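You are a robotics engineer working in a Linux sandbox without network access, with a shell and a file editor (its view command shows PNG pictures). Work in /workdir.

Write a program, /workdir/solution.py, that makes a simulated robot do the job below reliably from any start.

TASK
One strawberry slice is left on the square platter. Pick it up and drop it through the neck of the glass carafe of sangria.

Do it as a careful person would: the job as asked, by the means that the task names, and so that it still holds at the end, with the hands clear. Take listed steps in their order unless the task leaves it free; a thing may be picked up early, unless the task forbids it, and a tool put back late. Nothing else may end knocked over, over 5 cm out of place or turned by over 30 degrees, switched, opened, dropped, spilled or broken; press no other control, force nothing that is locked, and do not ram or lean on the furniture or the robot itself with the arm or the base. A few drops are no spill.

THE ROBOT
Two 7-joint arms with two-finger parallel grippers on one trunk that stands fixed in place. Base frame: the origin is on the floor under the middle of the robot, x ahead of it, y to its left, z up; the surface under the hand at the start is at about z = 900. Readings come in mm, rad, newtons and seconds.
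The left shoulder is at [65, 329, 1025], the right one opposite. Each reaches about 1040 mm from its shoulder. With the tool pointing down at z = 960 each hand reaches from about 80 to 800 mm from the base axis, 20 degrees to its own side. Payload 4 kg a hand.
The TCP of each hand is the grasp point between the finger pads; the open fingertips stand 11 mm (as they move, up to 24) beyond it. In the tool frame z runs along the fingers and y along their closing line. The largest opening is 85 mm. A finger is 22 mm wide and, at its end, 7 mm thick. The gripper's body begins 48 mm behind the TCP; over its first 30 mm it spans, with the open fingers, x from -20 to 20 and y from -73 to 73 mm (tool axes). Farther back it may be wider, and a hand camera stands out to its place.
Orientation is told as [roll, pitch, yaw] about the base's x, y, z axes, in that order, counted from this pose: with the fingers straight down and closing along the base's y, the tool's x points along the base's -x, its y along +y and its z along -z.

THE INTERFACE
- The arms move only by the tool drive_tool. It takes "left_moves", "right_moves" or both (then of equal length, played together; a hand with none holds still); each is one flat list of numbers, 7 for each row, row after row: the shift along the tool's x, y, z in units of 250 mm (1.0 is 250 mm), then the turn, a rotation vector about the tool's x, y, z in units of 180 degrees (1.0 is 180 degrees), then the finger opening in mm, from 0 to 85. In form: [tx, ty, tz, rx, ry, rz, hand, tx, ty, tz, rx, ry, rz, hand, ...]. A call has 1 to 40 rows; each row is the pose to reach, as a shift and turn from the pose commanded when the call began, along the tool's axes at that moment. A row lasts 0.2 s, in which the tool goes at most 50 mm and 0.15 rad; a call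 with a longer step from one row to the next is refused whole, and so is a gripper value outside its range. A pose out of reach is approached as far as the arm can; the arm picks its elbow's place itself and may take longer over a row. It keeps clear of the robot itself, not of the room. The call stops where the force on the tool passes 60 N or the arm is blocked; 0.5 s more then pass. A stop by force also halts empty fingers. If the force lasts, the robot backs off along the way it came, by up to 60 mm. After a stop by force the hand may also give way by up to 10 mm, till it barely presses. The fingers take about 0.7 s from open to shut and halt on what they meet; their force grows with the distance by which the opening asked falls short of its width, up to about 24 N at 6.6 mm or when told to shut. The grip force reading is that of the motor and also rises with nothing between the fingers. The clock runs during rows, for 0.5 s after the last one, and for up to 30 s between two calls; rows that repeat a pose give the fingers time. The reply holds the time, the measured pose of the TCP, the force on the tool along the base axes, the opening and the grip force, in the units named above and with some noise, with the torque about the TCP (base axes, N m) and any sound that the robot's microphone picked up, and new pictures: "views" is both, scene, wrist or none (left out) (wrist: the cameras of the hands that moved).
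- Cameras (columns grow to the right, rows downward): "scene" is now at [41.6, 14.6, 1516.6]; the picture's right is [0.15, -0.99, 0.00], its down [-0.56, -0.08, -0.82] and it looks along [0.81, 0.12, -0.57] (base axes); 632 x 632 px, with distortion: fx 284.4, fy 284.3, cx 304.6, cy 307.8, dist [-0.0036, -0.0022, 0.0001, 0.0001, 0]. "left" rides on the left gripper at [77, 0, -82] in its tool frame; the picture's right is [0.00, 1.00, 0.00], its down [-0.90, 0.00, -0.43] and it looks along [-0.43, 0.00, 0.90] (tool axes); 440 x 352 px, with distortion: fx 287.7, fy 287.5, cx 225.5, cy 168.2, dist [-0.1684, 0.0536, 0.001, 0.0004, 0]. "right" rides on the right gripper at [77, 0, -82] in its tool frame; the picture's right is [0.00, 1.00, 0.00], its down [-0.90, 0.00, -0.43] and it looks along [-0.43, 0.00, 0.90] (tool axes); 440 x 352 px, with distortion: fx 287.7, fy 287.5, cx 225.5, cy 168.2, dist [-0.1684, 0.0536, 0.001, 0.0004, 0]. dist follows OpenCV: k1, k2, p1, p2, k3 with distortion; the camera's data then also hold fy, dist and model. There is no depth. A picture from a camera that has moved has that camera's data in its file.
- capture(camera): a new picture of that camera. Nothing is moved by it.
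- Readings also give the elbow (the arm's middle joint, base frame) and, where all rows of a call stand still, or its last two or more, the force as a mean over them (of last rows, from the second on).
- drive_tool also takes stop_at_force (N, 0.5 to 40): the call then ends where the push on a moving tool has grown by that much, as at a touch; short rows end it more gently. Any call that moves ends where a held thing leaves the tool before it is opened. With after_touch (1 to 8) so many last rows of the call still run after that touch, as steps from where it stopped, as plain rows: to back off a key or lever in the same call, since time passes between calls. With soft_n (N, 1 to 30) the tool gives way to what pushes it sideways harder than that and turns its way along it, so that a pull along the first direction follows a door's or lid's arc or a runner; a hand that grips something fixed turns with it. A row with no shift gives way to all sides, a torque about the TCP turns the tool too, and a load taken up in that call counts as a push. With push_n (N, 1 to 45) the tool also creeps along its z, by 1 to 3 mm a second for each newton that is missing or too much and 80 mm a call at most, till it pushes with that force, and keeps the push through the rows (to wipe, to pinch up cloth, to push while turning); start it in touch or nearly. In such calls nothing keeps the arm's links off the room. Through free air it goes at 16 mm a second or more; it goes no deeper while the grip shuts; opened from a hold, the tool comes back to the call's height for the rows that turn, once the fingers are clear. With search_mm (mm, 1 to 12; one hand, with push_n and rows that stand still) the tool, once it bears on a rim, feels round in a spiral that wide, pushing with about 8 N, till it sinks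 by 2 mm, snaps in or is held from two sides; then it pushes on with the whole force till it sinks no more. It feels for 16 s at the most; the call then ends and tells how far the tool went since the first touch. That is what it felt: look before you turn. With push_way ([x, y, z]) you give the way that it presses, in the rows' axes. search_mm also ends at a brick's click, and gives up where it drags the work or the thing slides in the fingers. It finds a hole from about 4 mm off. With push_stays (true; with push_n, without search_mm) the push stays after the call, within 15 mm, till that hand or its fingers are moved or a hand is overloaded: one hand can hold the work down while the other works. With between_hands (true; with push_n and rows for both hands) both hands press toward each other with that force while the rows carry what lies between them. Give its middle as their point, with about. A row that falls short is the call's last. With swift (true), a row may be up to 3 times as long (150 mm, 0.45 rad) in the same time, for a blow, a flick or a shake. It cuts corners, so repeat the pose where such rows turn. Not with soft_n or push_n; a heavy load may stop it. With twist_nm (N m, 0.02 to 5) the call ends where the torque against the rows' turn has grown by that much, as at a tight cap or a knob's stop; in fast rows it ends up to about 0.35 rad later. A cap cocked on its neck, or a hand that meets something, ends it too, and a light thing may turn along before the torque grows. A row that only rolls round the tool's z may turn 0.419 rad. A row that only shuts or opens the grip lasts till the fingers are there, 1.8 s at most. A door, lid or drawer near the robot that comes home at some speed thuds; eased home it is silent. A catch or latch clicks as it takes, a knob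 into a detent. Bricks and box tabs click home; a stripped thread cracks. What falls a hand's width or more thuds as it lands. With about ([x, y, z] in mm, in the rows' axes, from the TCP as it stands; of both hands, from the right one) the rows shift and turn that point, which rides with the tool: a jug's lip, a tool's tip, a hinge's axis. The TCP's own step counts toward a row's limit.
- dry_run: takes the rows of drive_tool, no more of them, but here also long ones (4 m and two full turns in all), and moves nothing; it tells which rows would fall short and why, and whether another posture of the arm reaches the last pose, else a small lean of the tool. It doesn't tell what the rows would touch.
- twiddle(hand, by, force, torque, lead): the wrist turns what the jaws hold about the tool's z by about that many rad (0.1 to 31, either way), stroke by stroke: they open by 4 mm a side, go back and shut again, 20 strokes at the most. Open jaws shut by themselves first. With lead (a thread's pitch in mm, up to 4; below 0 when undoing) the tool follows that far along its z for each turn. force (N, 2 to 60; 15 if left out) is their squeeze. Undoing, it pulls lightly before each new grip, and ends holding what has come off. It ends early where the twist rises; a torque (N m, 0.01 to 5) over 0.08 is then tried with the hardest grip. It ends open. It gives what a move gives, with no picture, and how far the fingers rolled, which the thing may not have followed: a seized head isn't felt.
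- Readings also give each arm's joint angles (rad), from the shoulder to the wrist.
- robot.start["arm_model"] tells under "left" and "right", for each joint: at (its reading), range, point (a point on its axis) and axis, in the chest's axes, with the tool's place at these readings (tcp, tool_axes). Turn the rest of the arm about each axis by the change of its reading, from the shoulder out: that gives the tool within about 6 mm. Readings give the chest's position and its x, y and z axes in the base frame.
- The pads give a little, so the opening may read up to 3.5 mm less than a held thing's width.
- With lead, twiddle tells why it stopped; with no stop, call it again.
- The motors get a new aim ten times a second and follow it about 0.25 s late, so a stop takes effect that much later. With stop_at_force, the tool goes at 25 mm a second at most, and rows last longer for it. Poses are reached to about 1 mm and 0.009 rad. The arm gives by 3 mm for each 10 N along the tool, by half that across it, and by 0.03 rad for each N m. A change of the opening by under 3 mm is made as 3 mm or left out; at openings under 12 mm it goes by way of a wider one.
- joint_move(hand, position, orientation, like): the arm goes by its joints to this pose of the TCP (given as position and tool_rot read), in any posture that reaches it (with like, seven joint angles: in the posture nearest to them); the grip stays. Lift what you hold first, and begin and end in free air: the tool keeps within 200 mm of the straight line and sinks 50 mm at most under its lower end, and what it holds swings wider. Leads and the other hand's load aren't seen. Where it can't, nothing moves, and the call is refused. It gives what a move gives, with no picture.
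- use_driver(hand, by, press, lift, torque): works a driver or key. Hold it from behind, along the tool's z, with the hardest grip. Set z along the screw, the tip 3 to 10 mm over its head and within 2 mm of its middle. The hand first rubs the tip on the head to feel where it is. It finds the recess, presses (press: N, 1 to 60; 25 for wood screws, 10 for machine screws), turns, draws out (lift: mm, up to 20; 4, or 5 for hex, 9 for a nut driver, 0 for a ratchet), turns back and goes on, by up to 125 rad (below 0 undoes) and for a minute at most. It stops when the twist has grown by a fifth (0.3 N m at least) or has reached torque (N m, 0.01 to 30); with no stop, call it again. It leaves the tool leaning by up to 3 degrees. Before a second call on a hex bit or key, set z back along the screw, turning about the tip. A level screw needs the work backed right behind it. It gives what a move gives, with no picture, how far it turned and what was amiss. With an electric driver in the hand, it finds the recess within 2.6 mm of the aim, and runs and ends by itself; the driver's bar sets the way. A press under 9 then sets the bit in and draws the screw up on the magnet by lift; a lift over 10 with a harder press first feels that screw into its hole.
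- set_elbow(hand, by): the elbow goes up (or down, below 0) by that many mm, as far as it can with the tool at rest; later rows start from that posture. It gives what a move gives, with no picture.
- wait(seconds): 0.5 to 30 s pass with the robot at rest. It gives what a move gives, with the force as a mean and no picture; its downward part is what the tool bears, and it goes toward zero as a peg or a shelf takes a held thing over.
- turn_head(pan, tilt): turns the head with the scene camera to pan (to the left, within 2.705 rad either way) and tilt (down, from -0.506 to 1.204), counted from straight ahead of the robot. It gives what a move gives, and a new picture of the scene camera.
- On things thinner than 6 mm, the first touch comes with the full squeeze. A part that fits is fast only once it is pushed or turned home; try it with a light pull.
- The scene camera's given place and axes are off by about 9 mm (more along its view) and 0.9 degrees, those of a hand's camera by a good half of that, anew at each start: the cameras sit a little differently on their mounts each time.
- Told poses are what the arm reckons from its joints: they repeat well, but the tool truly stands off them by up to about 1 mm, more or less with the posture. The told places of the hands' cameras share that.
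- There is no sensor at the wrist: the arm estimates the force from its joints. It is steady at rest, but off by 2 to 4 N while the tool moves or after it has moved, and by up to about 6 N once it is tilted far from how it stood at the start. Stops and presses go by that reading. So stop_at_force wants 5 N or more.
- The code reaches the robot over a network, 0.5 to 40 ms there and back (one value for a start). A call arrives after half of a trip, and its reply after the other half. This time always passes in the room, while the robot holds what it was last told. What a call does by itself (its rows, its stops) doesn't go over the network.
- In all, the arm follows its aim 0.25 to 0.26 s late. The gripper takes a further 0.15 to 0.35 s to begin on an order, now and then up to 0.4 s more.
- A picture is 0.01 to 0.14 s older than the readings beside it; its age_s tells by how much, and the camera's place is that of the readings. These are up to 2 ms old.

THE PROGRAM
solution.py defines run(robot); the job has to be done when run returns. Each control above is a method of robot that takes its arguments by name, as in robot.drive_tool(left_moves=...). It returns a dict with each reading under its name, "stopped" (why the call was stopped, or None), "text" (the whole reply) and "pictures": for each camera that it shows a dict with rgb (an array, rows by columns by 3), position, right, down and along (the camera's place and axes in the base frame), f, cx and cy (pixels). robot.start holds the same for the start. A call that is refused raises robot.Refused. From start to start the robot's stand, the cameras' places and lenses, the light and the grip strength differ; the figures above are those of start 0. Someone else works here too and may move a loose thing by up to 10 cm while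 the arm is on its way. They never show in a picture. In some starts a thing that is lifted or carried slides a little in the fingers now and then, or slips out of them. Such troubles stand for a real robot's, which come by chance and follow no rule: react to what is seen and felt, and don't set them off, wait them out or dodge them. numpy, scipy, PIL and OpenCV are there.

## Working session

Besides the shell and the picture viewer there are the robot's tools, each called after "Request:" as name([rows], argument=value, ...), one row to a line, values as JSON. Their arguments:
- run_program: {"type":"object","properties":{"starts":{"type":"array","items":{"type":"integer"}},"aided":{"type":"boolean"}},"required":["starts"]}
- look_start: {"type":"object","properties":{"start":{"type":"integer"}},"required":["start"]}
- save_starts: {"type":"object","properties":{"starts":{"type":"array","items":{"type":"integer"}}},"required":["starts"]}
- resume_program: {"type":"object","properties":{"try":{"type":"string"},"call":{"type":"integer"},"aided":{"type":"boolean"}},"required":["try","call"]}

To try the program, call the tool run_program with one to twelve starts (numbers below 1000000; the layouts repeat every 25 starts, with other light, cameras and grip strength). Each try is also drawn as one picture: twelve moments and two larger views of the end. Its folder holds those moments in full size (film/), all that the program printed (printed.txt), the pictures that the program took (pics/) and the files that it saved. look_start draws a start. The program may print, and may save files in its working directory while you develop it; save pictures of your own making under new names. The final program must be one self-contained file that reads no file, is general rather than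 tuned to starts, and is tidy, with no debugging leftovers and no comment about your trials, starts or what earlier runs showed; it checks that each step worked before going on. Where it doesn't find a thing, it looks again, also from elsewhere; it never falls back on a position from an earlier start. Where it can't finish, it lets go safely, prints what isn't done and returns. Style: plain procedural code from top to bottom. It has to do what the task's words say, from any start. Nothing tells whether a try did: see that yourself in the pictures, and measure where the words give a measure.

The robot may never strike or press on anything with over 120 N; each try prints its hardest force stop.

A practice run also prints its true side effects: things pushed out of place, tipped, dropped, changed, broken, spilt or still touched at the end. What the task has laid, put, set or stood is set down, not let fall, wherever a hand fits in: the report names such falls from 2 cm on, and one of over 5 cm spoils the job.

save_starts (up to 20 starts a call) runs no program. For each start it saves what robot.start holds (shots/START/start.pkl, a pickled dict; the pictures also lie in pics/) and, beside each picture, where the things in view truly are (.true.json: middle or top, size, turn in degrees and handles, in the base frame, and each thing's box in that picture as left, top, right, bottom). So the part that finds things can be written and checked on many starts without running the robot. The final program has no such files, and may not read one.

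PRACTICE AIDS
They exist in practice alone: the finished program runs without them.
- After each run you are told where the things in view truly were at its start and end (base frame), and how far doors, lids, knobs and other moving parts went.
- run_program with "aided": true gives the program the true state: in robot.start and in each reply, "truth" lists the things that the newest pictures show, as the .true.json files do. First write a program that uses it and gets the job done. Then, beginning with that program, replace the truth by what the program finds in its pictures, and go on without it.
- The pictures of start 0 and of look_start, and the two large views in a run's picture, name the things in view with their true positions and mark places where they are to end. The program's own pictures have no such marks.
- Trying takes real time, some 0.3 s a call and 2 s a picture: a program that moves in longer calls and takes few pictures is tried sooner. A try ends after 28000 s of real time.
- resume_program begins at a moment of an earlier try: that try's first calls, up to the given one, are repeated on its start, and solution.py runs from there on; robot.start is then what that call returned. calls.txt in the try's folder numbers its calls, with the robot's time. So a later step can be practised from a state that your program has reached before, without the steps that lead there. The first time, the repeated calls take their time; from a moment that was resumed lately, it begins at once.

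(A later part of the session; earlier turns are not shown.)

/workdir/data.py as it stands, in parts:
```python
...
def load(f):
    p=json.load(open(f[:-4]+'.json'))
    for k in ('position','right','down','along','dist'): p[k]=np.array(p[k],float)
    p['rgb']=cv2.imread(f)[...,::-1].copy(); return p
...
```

View /workdir/rect.png

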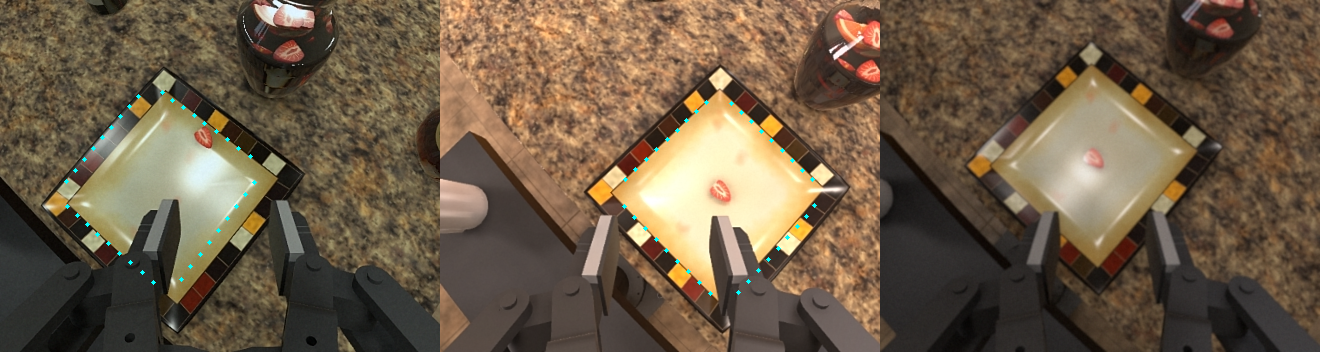

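```bash
cd /workdir && ls && wc -l main.py main_v2.py && cat main_v2.py
```

```text
approach.py
base.py
calib.pkl
data.py
grip_exp.py
gs.py
ik.py
inject.py
inject2.py
m.png
main.py
main_v1.py
main_v2.py
maint.py
mk2.py
mont.py
pics
rect.png
rect.py
runs
sheet.py
sheet_right.png
sheet_scene.png
shots
solution.py
start0
stats.py
summ.py
t1.py
t10.py
t11.py
t2.py
t3.py
t4.py
t5.py
t6.py
t7.py
t8.py
t9.py
tab.py
tab.txt
tab2.py
tplat.py
trailer.py
v1.py
v2.py
v3.py
z.png
  677 main.py
  626 main_v2.py
 1303 total
"""Take the strawberry slice from the platter and drop it through the neck of the carafe.

The right hand does the job. Lengths are in mm and angles in rad, in the robot's base frame.
"""
import cv2
import numpy as np
from scipy.ndimage import map_coordinates
from scipy.spatial.transform import Rotation

UP = np.array([0.0, 0.0, 1.0])

# The robot
DOWN = np.diag([-1.0, 1.0, -1.0])    # the tool's axes at orientation [0, 0, 0]
SHOULDER = np.array([65.0, -329.0, 1025.0])
REACH = 880.0                        # things farther from the shoulder are out of reach
ARM = 705.0                          # shoulder to wrist, with the elbow still a little bent
HAND = 310.0                         # wrist to TCP
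TIP = 23.0                           # the fingertips stand this far beyond the TCP
POSTURES = ([-2.2, -0.5, -0.4, 1.4, -0.2, 1.5, 0.6],   # both leave the wrist room to turn
            [1.1, 0.5, 2.3, 1.4, -0.3, 1.5, 0.6])

# The things: heights, and the carafe's round parts as (radius, height)
COUNTER_Z = 900.0
PLATTER_Z = COUNTER_Z + 7
THICKNESS = 7.0
FRUIT_Z = COUNTER_Z + 130
NECK = (33.0, COUNTER_Z + 176)
RIM = (50.5, COUNTER_Z + 219)
CARAFE_SIDE = np.array([(40, COUNTER_Z), (54, COUNTER_Z + 50), (62, FRUIT_Z), (45, NECK[1]), RIM])

# The way of working
GAP = 42.0                           # opening with which the fingers go round the slice
CARRY_LEAN = 0.64                    # reaches over the carafe, with the camera looking down
TRAVEL_Z = RIM[1] + 70
READY = [380.0, -200.0, TRAVEL_Z + 20]   # in free air in front of the shoulder
HEAD_POSES = ((0, 0.8), (0, 0.6), (0.4, 0.8), (-0.4, 0.8), (0, 1.0))
LOOKOUTS = ((380, -150), (380, 60), (500, 60), (500, -150))   # for the hand camera, if the head fails


# ---------------------------------------------------------------- geometry

def grid(*ranges):
    return np.stack(np.meshgrid(*ranges, indexing="ij"), -1).reshape(-1, len(ranges))


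def steps(reach, step):
    return np.arange(-reach, reach + step / 2, step)


def circle(radius, z, count, turn=0.0):
    angles = np.linspace(0, 2 * np.pi, count, endpoint=False) + turn
    return np.stack([radius * np.cos(angles), radius * np.sin(angles), np.full(count, z)], 1)


def at_height(point, z):
    return np.array([point[0], point[1], z])


def distance(a, b):
    """Level distance."""
    a, b = np.asarray(a), np.asarray(b)
    return np.hypot(a[..., 0] - b[..., 0], a[..., 1] - b[..., 1])


def wrap(angle, period=2 * np.pi):
    return (angle + period / 2) % period - period / 2


def bearing(point):
    """Direction of a point as seen from the shoulder."""
    return np.arctan2(point[1] - SHOULDER[1], point[0] - SHOULDER[0])


def tool_axes(heading, lean):
    """Camera side toward heading; the fingers point down, raised toward it by lean."""
    return Rotation.from_euler("yz", [lean, heading + np.pi]).as_matrix() @ DOWN


def in_reach(position, axes):
    return np.linalg.norm(position - HAND * axes[:, 2] - SHOULDER) < ARM


def pose_above(point, ahead=0.0, left=0.0):
    """Pose at travel height with the fingertips above a point, or ahead and left of it."""
    heading = bearing(point)
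    tips = at_height(point, 0) + Rotation.from_euler("z", heading).apply([ahead, left, 0.0])
    for lean in np.arange(CARRY_LEAN, 1.2, 0.05):
        axes = tool_axes(heading, lean)
        position = at_height(tips - TIP * axes[:, 2], TRAVEL_Z)
        if in_reach(position, axes):
            break
    return position, axes


def off_carafe(points, carafe):
    """How far each point lies outside the carafe."""
    side = distance(points, carafe) - np.interp(points[..., 2], CARAFE_SIDE[:, 1], CARAFE_SIDE[:, 0])
    return np.maximum(side, points[..., 2] - RIM[1])


def path_clearance(poses, carafe):
    """Least room between the carafe and the hand on its way through these poses."""
    hand = np.vstack([grid([-11, 11], [-30, 0, 30], [TIP, -20]),
                      grid([-20, 20], [-73, -35, 0, 35, 73], [-35, -78]),
                      grid([60, 95], [-50, 0, 50], [-68, -100])]
                     + [circle(55, z, 12) for z in range(-300, -99, 40)])
    room = np.inf
    for (p0, axes0), (p1, axes1) in zip(poses, poses[1:]):
        turn = Rotation.from_matrix(axes0.T @ axes1).as_rotvec()
        for part in np.linspace(0, 1, 12):
            axes = axes0 @ Rotation.from_rotvec(part * turn).as_matrix()
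            room = min(room, off_carafe(p0 + part * (p1 - p0) + hand @ axes.T, carafe).min())
    return room


# ---------------------------------------------------------------- reading pictures

def project(view, points, lens=True):
    rays = points - view["position"]
    depth = np.maximum(rays @ view["along"], 1.0)
    x, y = rays @ view["right"] / depth, rays @ view["down"] / depth
    k1, k2, p1, p2, k3 = view.get("dist", np.zeros(5)) if lens else np.zeros(5)
    r2 = np.minimum(x * x + y * y, 3.0)
    k = 1 + r2 * (k1 + r2 * (k2 + r2 * k3))
    u = x * k + 2 * p1 * x * y + p2 * (r2 + 2 * x * x)
    v = y * k + 2 * p2 * x * y + p1 * (r2 + 2 * y * y)
    return view["cx"] + view["f"] * u, view["cy"] + view.get("fy", view["f"]) * v


def sample(view, image, points, outside=0.0):
    u, v = project(view, points)
    return map_coordinates(image, [v, u], order=1, cval=outside)


def colours_at(view, points):
    rgb = view["rgb"].astype(np.float32)
    return np.stack([sample(view, rgb[..., i], points) for i in range(3)], -1)


def redness(rgb):
    """About 0 for grey, cream, brown and orange, 0.4 or more for strawberry."""
    r, g, b = np.moveaxis(np.log(rgb.astype(np.float32) + 15), -1, 0)
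    return r - g - 0.6 * (g - b)


def log_grey(view, blur):
    return cv2.GaussianBlur(np.log(view["rgb"].astype(np.float32).mean(2) + 12), (0, 0), blur)


def hand_mask(view):
    """The pixels that the fingers, and what they hold, may cover."""
    mask = np.zeros(view["rgb"].shape[:2], np.uint8)
    if "tcp" in view:
        half = view["opening"] / 2
        boxes = [grid([-18, 18], [-half, half], [14, 25])]
        for side in (-1, 1):
            boxes.append(grid([-12, 12], [side * half, side * (half + 12)], [-25, 25]))
            boxes.append(grid([-15, 15], [side * half, side * 75], [-60, -20]))
        for box in boxes:
            corners = np.stack(project(view, view["tcp"] + box @ view["axes"].T, lens=False), 1)
            cv2.fillConvexPoly(mask, cv2.convexHull(corners.astype(np.int32)), 1)
    return mask > 0


def camera_axes(view):
    return np.array([view["down"], view["right"], view["along"]])


def camera_offset(views):
    """Where the hand camera sits against its told place, from the edges of the finger pads."""
    y, back = GAP / 2, TIP - 35
    edges = [((11, y, TIP), (11, y + 7, TIP), (0, 0, 1), 6),
             ((10, y, TIP), (-10, y, TIP), (0, 1, 0), 6),
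             ((-11, y, TIP - 2), (-11, y, back + 2), (0, 1, 0), 8),
             ((11, y + 7, TIP - 1), (11, y + 7, back + 1), (0, 1, 0), 8),
             ((11, y + 1.5, TIP - 1), (11, y + 1.5, back + 1), (0, 1, 0), 8),
             ((11, y + 2, back), (11, y + 7, back), (0, 0, 1), 4)]
    points = np.vstack([np.linspace(a, b, n) for a, b, _, n in edges])
    across = np.vstack([np.tile(normal, (n, 1)) for _, _, normal, n in edges])
    points, across = (np.vstack([a, a * [1, -1, 1]]) for a in (points, across))
    best = np.zeros(3)
    for reach, step, blur, gap in ((15, 1.5, 1.5, 1.0), (2, 0.4, 0.8, 0.6)):
        offsets = best + grid(steps(reach, step), steps(reach, step), steps(2 * reach, step))
        score = 0
        for view in views:
            grey = log_grey(view, blur)
            origin = view["tcp"] - ((offsets - view["offset"]) @ camera_axes(view))[:, None]
            a, b = (sample(view, grey, origin + (points + s * across) @ view["axes"].T) for s in (gap, -gap))
            score = score + np.sqrt(np.abs(a - b)).mean(1)
        best = offsets[np.argmax(score)]
    return best


def slices_in(view, centre, reach, step):
    """Red patches of a slice's size with a pale core, in the level of centre; nearest first."""
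    count = len(steps(reach, step))
    points = (centre + grid(steps(reach, step), steps(reach, step), [0])).reshape(count, count, 3)
    rgb = colours_at(view, points)
    grey = rgb.mean(2)
    red = cv2.GaussianBlur(redness(rgb), (0, 0), 0.7 / step)
    mask = cv2.morphologyEx((red > 0.28).astype(np.uint8), cv2.MORPH_CLOSE, np.ones((3, 3)))
    total, labels, stats, _ = cv2.connectedComponentsWithStats(mask)
    found = []
    for label in range(1, total):
        if not 100 < stats[label, cv2.CC_STAT_AREA] * step ** 2 < 1200:
            continue
        hull = cv2.convexHull(np.argwhere(labels == label)[:, ::-1].astype(np.int32))
        body = cv2.fillConvexPoly(np.zeros_like(mask), hull, 1)
        inward = cv2.distanceTransform(body, cv2.DIST_L2, 3) * step
        outward = cv2.distanceTransform(1 - body, cv2.DIST_L2, 3) * step
        core = inward > 0.55 * inward.max()
        flesh = (inward > 1.2) & ~core
        around = (outward > 4) & (outward < 14)
        area = points[body > 0]
        main_axes = np.linalg.eigh(np.cov(area[:, :2].T))[1]
        width, length = np.ptp(area[:, :2] @ main_axes, axis=0)
        if not (11 < width < 32 and 20 < length < 43):
            continue
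        pale = np.log((rgb[core, 1].mean() + 5) / (rgb[flesh, 1].mean() + 5))
        if pale > 0.05:
            found.append({"top": area.mean(0), "area": area, "width": width, "pale": pale,
                          "heading": np.arctan2(main_axes[1, 1], main_axes[0, 1]),
                          "on_platter": np.percentile(grey[around], 20) > 1.3 * np.median(view["rgb"])})
    return sorted(found, key=lambda piece: distance(piece["top"], centre))


def carafe_in(view, centre, reach):
    """Rough place of the carafe, from the red fruit afloat on its dark body; None if not seen."""
    rgb = cv2.GaussianBlur(view["rgb"].astype(np.float32), (0, 0), 0.8)
    level, free = np.median(rgb[..., 0]), ~hand_mask(view)
    fruit = np.clip((redness(rgb) - 0.1) / 0.25, 0, 1) * (rgb[..., 0] > 0.8 * level) * free
    drink = np.maximum(np.clip(2 - rgb[..., 1] / (0.3 * level), 0, 1) * free, fruit)
    surface = np.vstack([circle(r, FRUIT_Z, n) for r, n in ((10, 6), (22, 12), (34, 18), (45, 18))])
    body = np.vstack([circle(r, COUNTER_Z + z, 10) for r, z in ((20, 30), (30, 60), (40, 90))])
    places = at_height(centre, 0) + grid(steps(reach, 5), steps(reach, 5), [0])
    places = places[distance(places, SHOULDER) < REACH]
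    score = (sample(view, fruit, places[:, None] + surface).mean(1)
             * sample(view, drink, places[:, None] + body).mean(1))
    return places[np.argmax(score)] if score.max() > 0.2 else None


def mouth_in(view, centre, reach):
    """Exact place of the carafe, from the rings of its neck and rim; None if they don't stand out."""
    grey = log_grey(view, 1.0)
    grey[hand_mask(view)] = np.nan

    def ring_score(places, gap):
        score = 0
        for radius, z in (NECK, RIM):
            outer, inner, before, after = (
                sample(view, grey, places[:, None] + circle(radius + out, z, 64, turn / radius), np.nan)
                for out, turn in ((gap, 0), (-gap, 0), (0, gap), (0, -gap)))
            across, along = outer - inner, before - after
            edge = (across * np.abs(across) - 0.5 * along ** 2) / (across ** 2 + along ** 2 + 0.01)
            score = score + np.nan_to_num(edge).mean(1)
        return score

    places = at_height(centre, 0) + grid(steps(reach, 2), steps(reach, 2), [0])
    score = ring_score(places, 1.6)
    best = places[np.argmax(score)]
    if score.max() < max(0.22, 1.4 * score[distance(places, best) > 15].max()):
        return None
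    places = best + grid(steps(2, 0.5), steps(2, 0.5), [0])
    return places[np.argmax(ring_score(places, 1.2))]


def between_pads(view, hold):
    """The colours of the patch between the pads where a held slice shows."""
    patch = hold + grid(steps(9, 0.5) - 2, steps(8, 0.5), [-THICKNESS / 2])
    return colours_at(view, view["tcp"] + patch @ view["axes"].T)


def alike(patch, other):
    return np.corrcoef(patch[:, 1], other[:, 1])[0, 1] > 0.6


# ---------------------------------------------------------------- moving and looking

def pose(job):
    now = job["now"]
    axes = Rotation.from_euler("xyz", now["right_tool_rot"]).as_matrix() @ DOWN
    return np.array(now["right_position"], float), axes


def drive(job, position, axes, step, **options):
    """Go straight to a pose, by at most step in a row."""
    here, here_axes = pose(job)
    shift = here_axes.T @ (position - here)
    turn = Rotation.from_matrix(here_axes.T @ axes).as_rotvec()
    count = int(min(40, max(np.linalg.norm(shift) / step, np.linalg.norm(turn) / 0.12) + 1))
    rows = [[*(shift * part / 250), *(turn * part / np.pi), job["opening"]]
            for part in np.arange(1, count + 1) / count]
    job["now"] = job["robot"].drive_tool(right_moves=np.ravel(rows).tolist(), **options)


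def move(job, position, axes, step=30):
    """A move through free air, which has to arrive."""
    for _ in range(2):
        drive(job, position, axes, step)
        here, here_axes = pose(job)
        if job["now"]["stopped"]:
            raise RuntimeError("the arm was stopped: " + job["now"]["stopped"])
        if np.linalg.norm(here - position) < 5 and Rotation.from_matrix(here_axes.T @ axes).magnitude() < 0.05:
            return
    raise RuntimeError(f"the hand doesn't get to {np.round(position)}")


def touches(job, position, axes, step):
    """A slow move that ends at a touch; tells whether there was one."""
    drive(job, position, axes, step, stop_at_force=6)
    return bool(job["now"]["stopped"])


def set_opening(job, opening, rows=1):
    job["opening"] = float(opening)
    job["now"] = job["robot"].drive_tool(right_moves=[0, 0, 0, 0, 0, 0, job["opening"]] * rows)


def look(job):
    """A picture of the hand camera, with its corrected place and the hand's pose."""
    job["now"] = job["robot"].drive_tool(right_moves=[0, 0, 0, 0, 0, 0, job["opening"]], views="wrist")
    view = dict(job["now"]["pictures"]["right"], opening=job["opening"], offset=job["offset"])
    view["tcp"], view["axes"] = pose(job)
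    view["position"] = view["position"] + job["offset"] @ camera_axes(view)
    return view


def look_with_head(job, pan, tilt):
    job["now"] = job["robot"].turn_head(pan=pan, tilt=tilt)
    return job["now"]["pictures"]["scene"]


def feels_slice(job):
    """Whether the pads press on something. The force is near the noise, so it is read often."""
    forces = []
    while len(forces) < 8:
        job["now"] = job["robot"].wait(seconds=0.5)
        forces.append(job["now"]["right_grasp_force"])
        if len(forces) >= 3 and max(forces) < 0.25:
            return False
    return np.mean(forces) > 0.21


def holds_slice(job, view):
    return np.mean(redness(between_pads(view, job["hold"])) > 0.28) > 0.3 or feels_slice(job)


# ---------------------------------------------------------------- the steps

def survey(job, view):
    """Note the slice, on its pale platter, and the carafe; tells whether both are known by now."""
    middle = np.array([500.0, 0.0, PLATTER_Z + THICKNESS])
    for piece in slices_in(view, middle, 420, 1.5):
        if job["slice"] is None and piece["on_platter"] and distance(piece["top"], SHOULDER) < REACH:
            job["slice"] = piece["top"]
    if job["carafe"] is None:
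        job["carafe"] = carafe_in(view, middle, 450)
    return job["slice"] is not None and job["carafe"] is not None


def get_ready(job):
    """Rise over the things on the counter and swing the arm into a working posture."""
    here, axes = pose(job)
    drive(job, at_height(here, READY[2]), axes, 30)
    set_opening(job, GAP)
    joints = job["now"]["right_joint angles"]
    for like in POSTURES if joints[0] + joints[2] < 0 else POSTURES[::-1]:
        try:
            job["now"] = job["robot"].joint_move(
                hand="right", position=READY, orientation=[0, 0, -np.pi / 2], like=like)
            break
        except job["robot"].Refused:
            continue
    move(job, np.array(READY), tool_axes(np.pi / 2, 0))


def find_things(job):
    """Look over the counter with the head and, if that is not enough, with the hand."""
    known = any(survey(job, look_with_head(job, pan, tilt)) for pan, tilt in HEAD_POSES)
    get_ready(job)
    for point in LOOKOUTS:
        if not known:
            move(job, *pose_above(point))
            known = survey(job, look(job))
    if not known:
        raise RuntimeError("the slice is not in sight" if job["slice"] is None else "the carafe is not in sight")


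def measure_carafe(job):
    """Find the carafe's mouth from above, from one place after another."""
    for ahead, left in ((-30, 0), (-70, 0), (-130, 0), (-70, 0), (-110, -80), (-110, 60), (-70, 0)):
        move(job, *pose_above(job["carafe"], ahead, left))
        view = look(job)
        mouth = mouth_in(view, job["carafe"], 110)
        if mouth is not None:
            job["carafe"] = mouth
            return
        rough = carafe_in(view, job["carafe"], 200)
        if rough is None:
            rough = carafe_in(look_with_head(job, 0, 0.8), job["carafe"], 200)
        if rough is not None:
            job["carafe"] = rough
    raise RuntimeError("the carafe's mouth is not to be seen")


def loose_slice(job, view):
    """A slice that lies outside the carafe in this picture, if there is one."""
    for piece in slices_in(view, at_height(job["slice"], PLATTER_Z + THICKNESS), 360, 1.0):
        sight_line = np.linspace(piece["top"], view["position"], 80)
        if ((piece["on_platter"] or piece["pale"] > 0.12)
                and off_carafe(sight_line, job["carafe"]).min() > -4
                and distance(piece["top"], SHOULDER) < REACH
                and sum(distance(piece["top"], place) < 25 for place in job["mistaken"]) < 2):
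            return piece
    return None


def search(job):
    """Look for the slice where it last lay, then all round the carafe."""
    for thing, ahead, left in (("slice", -90, 0), ("slice", -40, -80), ("slice", -40, 60),
                               ("carafe", -110, -110), ("carafe", -110, 70), ("carafe", 10, -110),
                               ("carafe", 10, 70)):
        move(job, *pose_above(job[thing], ahead, left))
        piece = loose_slice(job, look(job))
        if piece is not None:
            return piece
    move(job, *pose_above(job["slice"], -40, -220))
    return loose_slice(job, look_with_head(job, 0, 0.8))


def grasp_pose(piece, heading, lean):
    """The TCP's place, the tool's axes, and where in those axes the slice's middle then lies."""
    axes = tool_axes(heading, lean)
    lowest = np.array([-11.0 if lean else 0.0, 0.0, TIP])
    hold = lowest + (THICKNESS / 2 - 2) * axes[2]
    return piece["top"] - THICKNESS / 2 * UP - axes @ hold, axes, hold


def plan_grasp(job, piece):
    """Heading and lean for the grasp: across the slice and upright, if reach and carafe allow it."""
    choices = []
    for heading in piece["heading"] + np.arange(24) * np.pi / 12:
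        twist = abs(wrap(heading - bearing(piece["top"])))
        askew = abs(wrap(heading - piece["heading"], np.pi))
        choices += [(askew + lean + 0.1 * twist, heading, lean) for lean in (0, 0.5, 0.8) if twist < 1.7]
    for _, heading, lean in sorted(choices):
        position, axes, _ = grasp_pose(piece, heading, lean)
        path = [pose_above(piece["top"]), (position - 70 * axes[:, 2], axes), (position, axes)]
        if all(in_reach(*stop) for stop in path) and path_clearance(path, job["carafe"]) > 10:
            return heading, lean
    raise RuntimeError("the slice lies too far off, or too close to the carafe, to be picked up")


def look_closely(job, piece, calibrate=False):
    """See the slice again from near by; None if it isn't where it was."""
    view = look(job)
    if calibrate and len(job["pad_views"]) < 4:
        job["pad_views"].append(view)
        job["offset"] = camera_offset(job["pad_views"])
        view = look(job)
    for seen in slices_in(view, piece["top"], 55, 0.5):
        if seen["pale"] > 0.15 and seen["width"] > 16:
            return seen
    return None


def touch_down(job, position, axes):
    """Lower the fingertips till they touch; gives the height of what they stand on."""
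    if not (touches(job, position + 8 * UP, axes, 4)
            or touches(job, at_height(position, COUNTER_Z + 10), axes, 2)):
        raise RuntimeError("the fingers find no surface under the slice")
    here, axes = pose(job)
    return here[2] + (grid([-11, 11], [0], [TIP]) @ axes[2]).min()


def straddle(job, piece):
    """Bring the open fingers down on both sides of the slice; None if it isn't there."""
    heading, lean = plan_grasp(job, piece)
    askew = None
    move(job, *pose_above(piece["top"]))
    for back in (70, 35):
        position, axes, _ = grasp_pose(piece, heading, lean)
        move(job, position - back * axes[:, 2], axes)
        piece = look_closely(job, piece, calibrate=True)
        if piece is None:
            return None
        heading, lean = plan_grasp(job, piece)
    for _ in range(3):
        position, axes, job["hold"] = grasp_pose(piece, heading, lean)
        move(job, position - 25 * axes[:, 2], axes)
        piece["top"][2] = touch_down(job, position, axes) + THICKNESS
        move(job, pose(job)[0] + 2.3 * UP, axes)
        piece = look_closely(job, piece)
        if piece is None:
            return None
        here, axes = pose(job)
        along, across, _ = axes.T @ (grasp_pose(piece, heading, lean)[0] - here)
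        if abs(along) < 3.5 and abs(across) < 2.5:
            return piece
        move(job, here - 25 * axes[:, 2], axes)
    return None


def close_gently(job, piece):
    """Close in small steps till the pads are felt to touch: a full squeeze would crush the slice."""
    across = np.ptp(piece["area"] @ pose(job)[1][:, 1])
    for opening in np.arange(across + 3, piece["width"] - 4, -0.3):
        set_opening(job, opening + 4)   # the gripper makes no step under 3 mm
        set_opening(job, opening)
        if feels_slice(job):
            return True
    return False


def pick(job, piece):
    """Take the slice and bring it to travel height; tells whether it is then in the hand."""
    spot = piece["top"]
    if distance(spot, job["carafe"]) < 190:
        measure_carafe(job)
    set_opening(job, GAP)
    piece = straddle(job, piece)
    here, axes = job["grasp"] = pose(job)
    job["holding"] = piece is not None and close_gently(job, piece)
    if job["holding"]:
        job["slice"], job["mistaken"] = piece["top"], []
    else:
        job["mistaken"].append(spot)
    move(job, here - 45 * axes[:, 2], axes, step=10)
    job["holding"] = job["holding"] and holds_slice(job, look(job))
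    if not job["holding"]:
        set_opening(job, GAP)
    move(job, here - 70 * axes[:, 2], axes)
    move(job, *pose_above(spot))
    return job["holding"]


def lower_into_mouth(job):
    """Bring the slice down to the middle of the rim; False if the carafe isn't under it."""
    for height in (32, -3):
        axes = pose_above(job["carafe"])[1]
        position = at_height(job["carafe"], RIM[1] + height) - axes @ job["hold"]
        if height > 0:
            move(job, position, axes)
        elif touches(job, position, axes, 5):
            return False
        mouth = mouth_in(look(job), job["carafe"], 30)
        if mouth is None or distance(mouth, job["carafe"]) > 7:
            return False
        job["carafe"] = mouth
    return True


def rise(job):
    here, axes = pose(job)
    move(job, at_height(here, TRAVEL_Z), axes)


def drop(job):
    """Carry the slice to the carafe and let it go; tells whether it was seen to leave the fingers there."""
    view = look(job)
    if not holds_slice(job, view):
        job["holding"] = False
        return False
    rough = carafe_in(view, job["carafe"], 160)
    if rough is not None:
        job["carafe"] = rough
    for _ in range(4):
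        measure_carafe(job)
        if lower_into_mouth(job):
            break
        rise(job)
    else:
        raise RuntimeError("the slice can't be brought over the carafe's neck")
    before = between_pads(look(job), job["hold"])
    arrived = alike(between_pads(view, job["hold"]), before) or feels_slice(job)
    set_opening(job, job["opening"] + 14, rows=6)
    job["holding"] = False
    after = between_pads(look(job), job["hold"])
    rise(job)
    return arrived and not alike(before, after)


def do_job(job):
    find_things(job)
    piece = search(job)
    for _ in range(8):
        if piece is None:
            raise RuntimeError("the slice is not to be seen on the platter or the counter")
        if pick(job, piece) and drop(job):
            move(job, *pose_above(job["carafe"], ahead=-140))
            piece = loose_slice(job, look(job))
            if piece is None:
                return
        else:
            piece = search(job)
    raise RuntimeError("the slice didn't stay in the fingers")


def let_go(job):
    """Put a held slice back where it was taken from, and lift the hand clear."""
    if job["holding"]:
        position, axes = job["grasp"]
        rise(job)
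        move(job, *pose_above(job["slice"]))
        move(job, position - 70 * axes[:, 2], axes)
        touch_down(job, position, axes)
        move(job, pose(job)[0] + 2 * UP, axes)
        set_opening(job, GAP, rows=3)
    here, axes = pose(job)
    drive(job, here - 70 * axes[:, 2], axes, 20)


def run(robot):
    job = {"robot": robot, "now": robot.start, "opening": 85.0,
           "offset": np.zeros(3), "pad_views": [],
           "slice": None, "carafe": None, "mistaken": [],
           "holding": False, "hold": None, "grasp": None}
    try:
        do_job(job)
        print("Done: the slice is in the carafe.")
    except (RuntimeError, robot.Refused) as trouble:
        print(f"Not done: the slice was not seen to go into the carafe, as {trouble}.")
        try:
            let_go(job)
        except (RuntimeError, robot.Refused) as trouble:
            print(f"The hand stays where it is, as {trouble}.")
```

```bash
cd /workdir && cp main_v2.py solution.py && diff main_v2.py main.py; cat tplat.py; cat t2.py; cat inject.py; cat trailer.py
```

```text
22c22
< # The things: heights, and the carafe's round parts as (radius, height)
---
> # The things; the shapes of platter and carafe are given as (distance from the middle, height)
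23a24
> THICKNESS = 7.0                      # of the slice
25c26,27
< THICKNESS = 7.0
---
> PALE_EDGE = (106.0, PLATTER_Z + 7)   # where the platter's tiled border begins
> PLATTER_SIDE = np.array([(89, PLATTER_Z), (133, PLATTER_Z + 19), (135, COUNTER_Z)])
54a57,65
> def turned(points, angle):
>     return Rotation.from_euler("z", angle).apply(points)
> 
> 
> def square(half, z, turn):
>     side = grid([half], steps(80, 20), [z])
>     return np.vstack([turned(side, turn + quarter * np.pi / 2) for quarter in range(4)])
> 
> 
86c97
<     tips = at_height(point, 0) + Rotation.from_euler("z", heading).apply([ahead, left, 0.0])
---
>     tips = at_height(point, 0) + turned([ahead, left, 0.0], heading)
94a106,116
> def ground(points, platter):
>     """Height of the platter, or of the counter beside it, under each point."""
>     middle, turn = platter
>     return np.interp(np.abs(turned(points - middle, -turn)[..., :2]).max(-1), *PLATTER_SIDE.T)
> 
> 
> def slope(point, platter):
>     """The ground's rise along x, y and z under a thing that lies at this point."""
>     return (ground(point + 8 * np.eye(3), platter) - ground(point - 8 * np.eye(3), platter)) / 16
> 
> 
194,195c216,217
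< def slices_in(view, centre, reach, step):
<     """Red patches of a slice's size with a pale core, in the level of centre; nearest first."""
---
> def slices_in(view, centre, reach, step, rise=(0, 0, 0)):
>     """Red patches of a slice's size with a pale core, in a plane through centre; nearest first."""
197c219,220
<     points = (centre + grid(steps(reach, step), steps(reach, step), [0])).reshape(count, count, 3)
---
>     points = grid(steps(reach, step), steps(reach, step), [0]).reshape(count, count, 3)
>     points = centre + points + (points @ rise)[..., None] * UP
226a250,266
> def platter_in(view, centre):
>     """Middle and turn of the platter, from the edge of its pale part; None if that doesn't stand out."""
>     grey = log_grey(view, 1.0)
>     pale = np.median(grey) + 0.4
>     middle, turn = at_height(centre, 0), 0.0
>     for reach, step, turns, gap in ((132, 6, steps(0.8, 0.1), 9), (6, 1, steps(0.08, 0.02), 5)):
>         places = middle + grid(steps(reach, step), steps(reach, step), [0])
>         turns = turn + turns
>         inner, outer = (
>             np.array([sample(view, grey, places[:, None] + square(PALE_EDGE[0] + out, PALE_EDGE[1], t))
>                       for t in turns]) for out in (-gap, gap))
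>         score = (np.clip(2 * (inner - outer), 0, 1) * (inner > pale)).mean(2)
>         best_turn, best_place = np.unravel_index(np.argmax(score), score.shape)
>         middle, turn = places[best_place], turns[best_turn]
>     return (middle, turn) if score.max() > 0.5 else None
> 
> 
355c395
<             job["slice"] = piece["top"]
---
>             job["slice"], job["platter"] = piece["top"], (piece["top"], 0.0)
424c464,466
<         piece = loose_slice(job, look(job))
---
>         view = look(job)
>         job["platter"] = platter_in(view, job["platter"][0]) or job["platter"]
>         piece = loose_slice(job, view)
431,436c473,475
< def grasp_pose(piece, heading, lean):
<     """The TCP's place, the tool's axes, and where in those axes the slice's middle then lies."""
<     axes = tool_axes(heading, lean)
<     lowest = np.array([-11.0 if lean else 0.0, 0.0, TIP])
<     hold = lowest + (THICKNESS / 2 - 2) * axes[2]
<     return piece["top"] - THICKNESS / 2 * UP - axes @ hold, axes, hold
---
> def grasp_place(piece, axes, hold):
>     """The TCP's place when the slice's middle lies at hold, in the tool's axes."""
>     return piece["top"] - THICKNESS / 2 * UP - axes @ hold
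440c479,485
<     """Heading and lean for the grasp: across the slice and upright, if reach and carafe allow it."""
---
>     """The tool's axes and the hold for a grasp.
> 
>     Best is a grasp across the slice, square to the ground, with both fingertips down on it.
>     The arm's reach, the carafe and the platter's border may call for another.
>     """
>     top, platter = piece["top"], job["platter"]
>     fingertips = grid([-11, 11], [-GAP / 2 - 7, GAP / 2 + 7], [TIP])
442,443c487,488
<     for heading in piece["heading"] + np.arange(24) * np.pi / 12:
<         twist = abs(wrap(heading - bearing(piece["top"])))
---
>     for heading in piece["heading"] + np.arange(48) * np.pi / 24:
>         twist = abs(wrap(heading - bearing(top)))
445,448c490,501
<         choices += [(askew + lean + 0.1 * twist, heading, lean) for lean in (0, 0.5, 0.8) if twist < 1.7]
<     for _, heading, lean in sorted(choices):
<         position, axes, _ = grasp_pose(piece, heading, lean)
<         path = [pose_above(piece["top"]), (position - 70 * axes[:, 2], axes), (position, axes)]
---
>         uphill = np.arctan(slope(top, platter) @ turned([1, 0, 0], heading))
>         for lean in (0, 0.5, 0.8):
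>             axes = tool_axes(heading, uphill + lean)
>             foot = np.array([-11.0 if lean else 0.0, 0.0, TIP])
>             tips = (fingertips - foot) @ axes.T
>             held_up = max(ground(top + tips, platter) - ground(top, platter) - tips[:, 2])
>             if twist < 1.7 and abs(uphill + lean) < 0.95:
>                 cost = askew + lean + 0.1 * twist + held_up ** 2 / 8
>                 choices.append((cost, axes, foot + (THICKNESS / 2 - 2) * axes[2]))
>     for _, axes, hold in sorted(choices, key=lambda choice: choice[0]):
>         position = grasp_place(piece, axes, hold)
>         path = [pose_above(top), (position - 70 * axes[:, 2], axes), (position, axes)]
450c503
<             return heading, lean
---
>             return axes, hold
461c514
<     for seen in slices_in(view, piece["top"], 55, 0.5):
---
>     for seen in slices_in(view, piece["top"], 55, 0.5, slope(piece["top"], job["platter"])):
468c521
<     """Lower the fingertips till they touch; gives the height of what they stand on."""
---
>     """Lower the fingertips till they touch, and lift them just clear again."""
472,473c525
<     here, axes = pose(job)
<     return here[2] + (grid([-11, 11], [0], [TIP]) @ axes[2]).min()
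---
>     move(job, pose(job)[0] + 2.3 * UP, axes)
478,479d529
<     heading, lean = plan_grasp(job, piece)
<     askew = None
482,483c532,534
<         position, axes, _ = grasp_pose(piece, heading, lean)
<         move(job, position - back * axes[:, 2], axes)
---
>         piece["top"] = at_height(piece["top"], ground(piece["top"], job["platter"]) + THICKNESS)
>         axes, hold = plan_grasp(job, piece)
>         move(job, grasp_place(piece, axes, hold) - back * axes[:, 2], axes)
487c538,539
<         heading, lean = plan_grasp(job, piece)
---
>     axes, hold = plan_grasp(job, piece)
>     job["hold"] = hold
489c541
<         position, axes, job["hold"] = grasp_pose(piece, heading, lean)
---
>         position = grasp_place(piece, axes, hold)
491,492c543,545
<         piece["top"][2] = touch_down(job, position, axes) + THICKNESS
<         move(job, pose(job)[0] + 2.3 * UP, axes)
---
>         touch_down(job, position, axes)
>         here = pose(job)[0]
>         piece["top"] = at_height(piece["top"], (here + axes @ hold)[2] + THICKNESS / 2)
496,497c549
<         here, axes = pose(job)
<         along, across, _ = axes.T @ (grasp_pose(piece, heading, lean)[0] - here)
---
>         along, across, _ = axes.T @ (grasp_place(piece, axes, hold) - here)
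607d658
<         move(job, pose(job)[0] + 2 * UP, axes)
616c667
<            "slice": None, "carafe": None, "mistaken": [],
---
>            "slice": None, "platter": None, "carafe": None, "mistaken": [],
from data import load
import maint as M, numpy as np, glob, json, time, re
from multiprocessing import Pool
def one(f):
    v=load(f)
    if v['position'][2]<1280: return None
    d=f.split('/pics')[0]
    T=open(d+'/trace.txt').read(); y=round(eval(re.findall(r"mouth_in.*-> (\[.*\])",T)[0])[1]/50)*50 if re.findall(r"mouth_in.*-> (\[.*\])",T) else -50
    rng=np.random.default_rng(1); t=time.time()
    r=M.platter_in(v,np.array([420+rng.uniform(-100,100),y+rng.uniform(-100,100),0]))
    return M.SC[-1], (None if r is None else (M.distance(r[0],(420,y)),M.wrap(r[1],np.pi/2))), f, time.time()-t
F=[f for d in glob.glob('runs/02[012]_*') for f in sorted(glob.glob(d+'/pics/*_right.png'))[1:]]
R=[r for r in Pool(6).map(one,F) if r]
ok=[r for r in R if r[1]]
print(len(R),len(ok),'err pct',np.percentile([r[1][0] for r in ok],[50,90,100]).round(1),'turn',np.abs([r[1][1] for r in ok]).max(),'time',np.mean([r[3] for r in R]))
print(np.histogram([r[0] for r in R],np.arange(0,1.01,.1))[0])
print([(round(float(r[0]),2),np.round(r[1],2).tolist(),r[2][5:]) for r in ok if r[1][0]>12][:8])
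first=[r for r in R if re.search(r'/00\d_right',r[2])]; print('first views',len(first),np.sort([r[0] for r in first]).astype(float).round(2)[::3])
from data import load
import maint as M, numpy as np, cv2
out=[]
for f in ('021_start43/pics/452_right.png','021_start48/pics/013_right.png','022_start2514/pics/008_right.png'):
    v=load('runs/'+f); r=M.platter_in(v,np.array([420,0,0.])); print(M.SC[-1],r)
    im=v['rgb'].copy()
    if r:
        for u,w in zip(*M.project(v,r[0]+M.square(106,914,r[1]))): cv2.circle(im,(int(u),int(w)),2,(0,255,255),-1)
    out.append(im)
cv2.imwrite('rect.png',np.hstack(out)[...,::-1])


_run = run
class _Proxy:
    def __init__(s, robot):
        s.r = robot; s.start = robot.start; s.Refused = robot.Refused; s.n = 0
        rng = np.random.default_rng(int(robot.start['pictures']['scene']['f'] * 1000) + SEED)
        s.which = int(rng.choice(WHICH)); s.frac = rng.uniform(*FRAC)
        print('inject', s.which, round(s.frac, 2))
    def __getattr__(s, k): return getattr(s.r, k)
    def drive_tool(s, right_moves, **k):
        m = np.reshape(right_moves, (-1, 7)).copy()
        if _J['j']['holding'] and np.abs(m[:, :6]).max() > 0:
            s.n += 1
            if s.n == s.which:
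                i = int(s.frac * len(m))
                a = m[:i + 1].copy(); w = m[0, 6]
                m = np.vstack([a, [a[-1]] * 4, m[i:]]); m[i + 1:i + 5, 6] = w + 8
        return s.r.drive_tool(right_moves=m.ravel().tolist(), **k)
def run(robot):
    _run(_Proxy(robot))


import json as _json, time as _time
_L = open('trace.txt', 'w')
def _fmt(v):
        return '{' + ' '.join(f'{k}={_fmt(x)}' for k, x in v.items() if k in ('top', 'width', 'pale', 'heading', 'on_platter')) + '}' if 'top' in v else '.'
    if isinstance(v, (bool, np.bool_)): return str(v)
    if isinstance(v, (list, tuple)): return '[' + ','.join(_fmt(x) for x in v[:4]) + ']'
    if isinstance(v, np.ndarray): return str(np.round(v, 1).tolist()) if v.size < 5 else 'M'
    if isinstance(v, (float, np.floating)): return '%.2f' % v
    return str(v)
_J = {}
def _wrap(name):
    f = globals()[name]
    def g(*a, **k):
        if a and isinstance(a[0], dict) and 'robot' in a[0]: _J['j'] = a[0]
        r = f(*a, **k); n = _J['j']['now']; extra = ''
        if name == 'drive': extra = f"{n['right_position']} q{np.round(n['right_joint angles'],2).tolist()} {n['stopped'] or ''}"[:150]
        if name == 'alike': extra = 'c=%.2f' % np.corrcoef(a[0][:, 1], a[1][:, 1])[0, 1]
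        if name == 'feels_slice': extra = f"w {_J['j']['opening']:.2f} {n['right_gripper_width']}"
        if name == 'look' and 'truth' in n: extra = str([(x['name'][:5], x['centre'], x.get('tilt')) for x in n['truth'] if x['name'] in ('strawberry slice', 'sangria carafe')])
        if name == 'between_pads': extra = 'red %.2f' % np.mean(redness(r) > .28); _J['p'] = _J.get('p', []) + [r]; extra += ' corr %.2f' % np.corrcoef(_J['p'][-2][:, 1], r[:, 1])[0, 1] if len(_J['p']) > 1 else ''
        print(f"{n['t']:6.1f} {name}({' '.join(_fmt(x) for x in a[1:] if not isinstance(x, dict))}) -> {_fmt(r)} {extra}", file=_L, flush=True)
        return r
    globals()[name] = g
for _n in 'drive look slices_in carafe_in mouth_in camera_offset feels_slice holds_slice plan_grasp touch_down pick drop search loose_slice between_pads close_gently survey get_ready alike look_with_head'.split(): _wrap(_n)
```

```bash
cd /workdir && cat data.py && cat > t3.py <<'E'
from data import load
import main as M, numpy as np, cv2, glob
out=[]
fs=[sorted(glob.glob(d+'/pics/*_right.png'))[1] for d in sorted(glob.glob('runs/022_*'))]
for f in fs:
    v=load(f)
    out.append(v['rgb'])
rows=[np.hstack(out[i:i+4]) for i in range(0,12,4)]
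cv2.imwrite('m.png',np.vstack(rows)[...,::-1])
print(fs)
E
python3 t3.py
```

```text
import json,glob,cv2,numpy as np
from base import *
def load(f):
    p=json.load(open(f[:-4]+'.json'))
    for k in ('position','right','down','along','dist'): p[k]=np.array(p[k],float)
    p['rgb']=cv2.imread(f)[...,::-1].copy(); return p
def run_views(d):
    L=[x for x in json.load(open(d+'/log.json')) if x['cam']]
    P=[load(f) for f in sorted(glob.glob(d+'/pics/*_right.png'))[1:]]
    out={}
    for x,p in zip(L,P):
        assert np.allclose(x['cam'],p['position'])
        x['pic']=p; x['R']=Rot.from_euler('xyz',x['rot']).as_matrix()@DOWN; x['p']=np.array(x['p']); out[x['tag']]=x
    return out
def true(x,name): return np.array([t[1] for t in x['truth'] if t[0]==name][0])
['runs/022_start10016/pics/008_right.png', 'runs/022_start1013/pics/008_right.png', 'runs/022_start123420/pics/008_right.png', 'runs/022_start20417/pics/008_right.png', 'runs/022_start250021/pics/008_right.png', 'runs/022_start2514/pics/008_right.png', 'runs/022_start500022/pics/008_right.png', 'runs/022_start55518/pics/008_right.png', 'runs/022_start7315/pics/008_right.png', 'runs/022_start777723/pics/008_right.png', 'runs/022_start90019/pics/008_right.png', 'runs/022_start999924/pics/008_right.png']
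```

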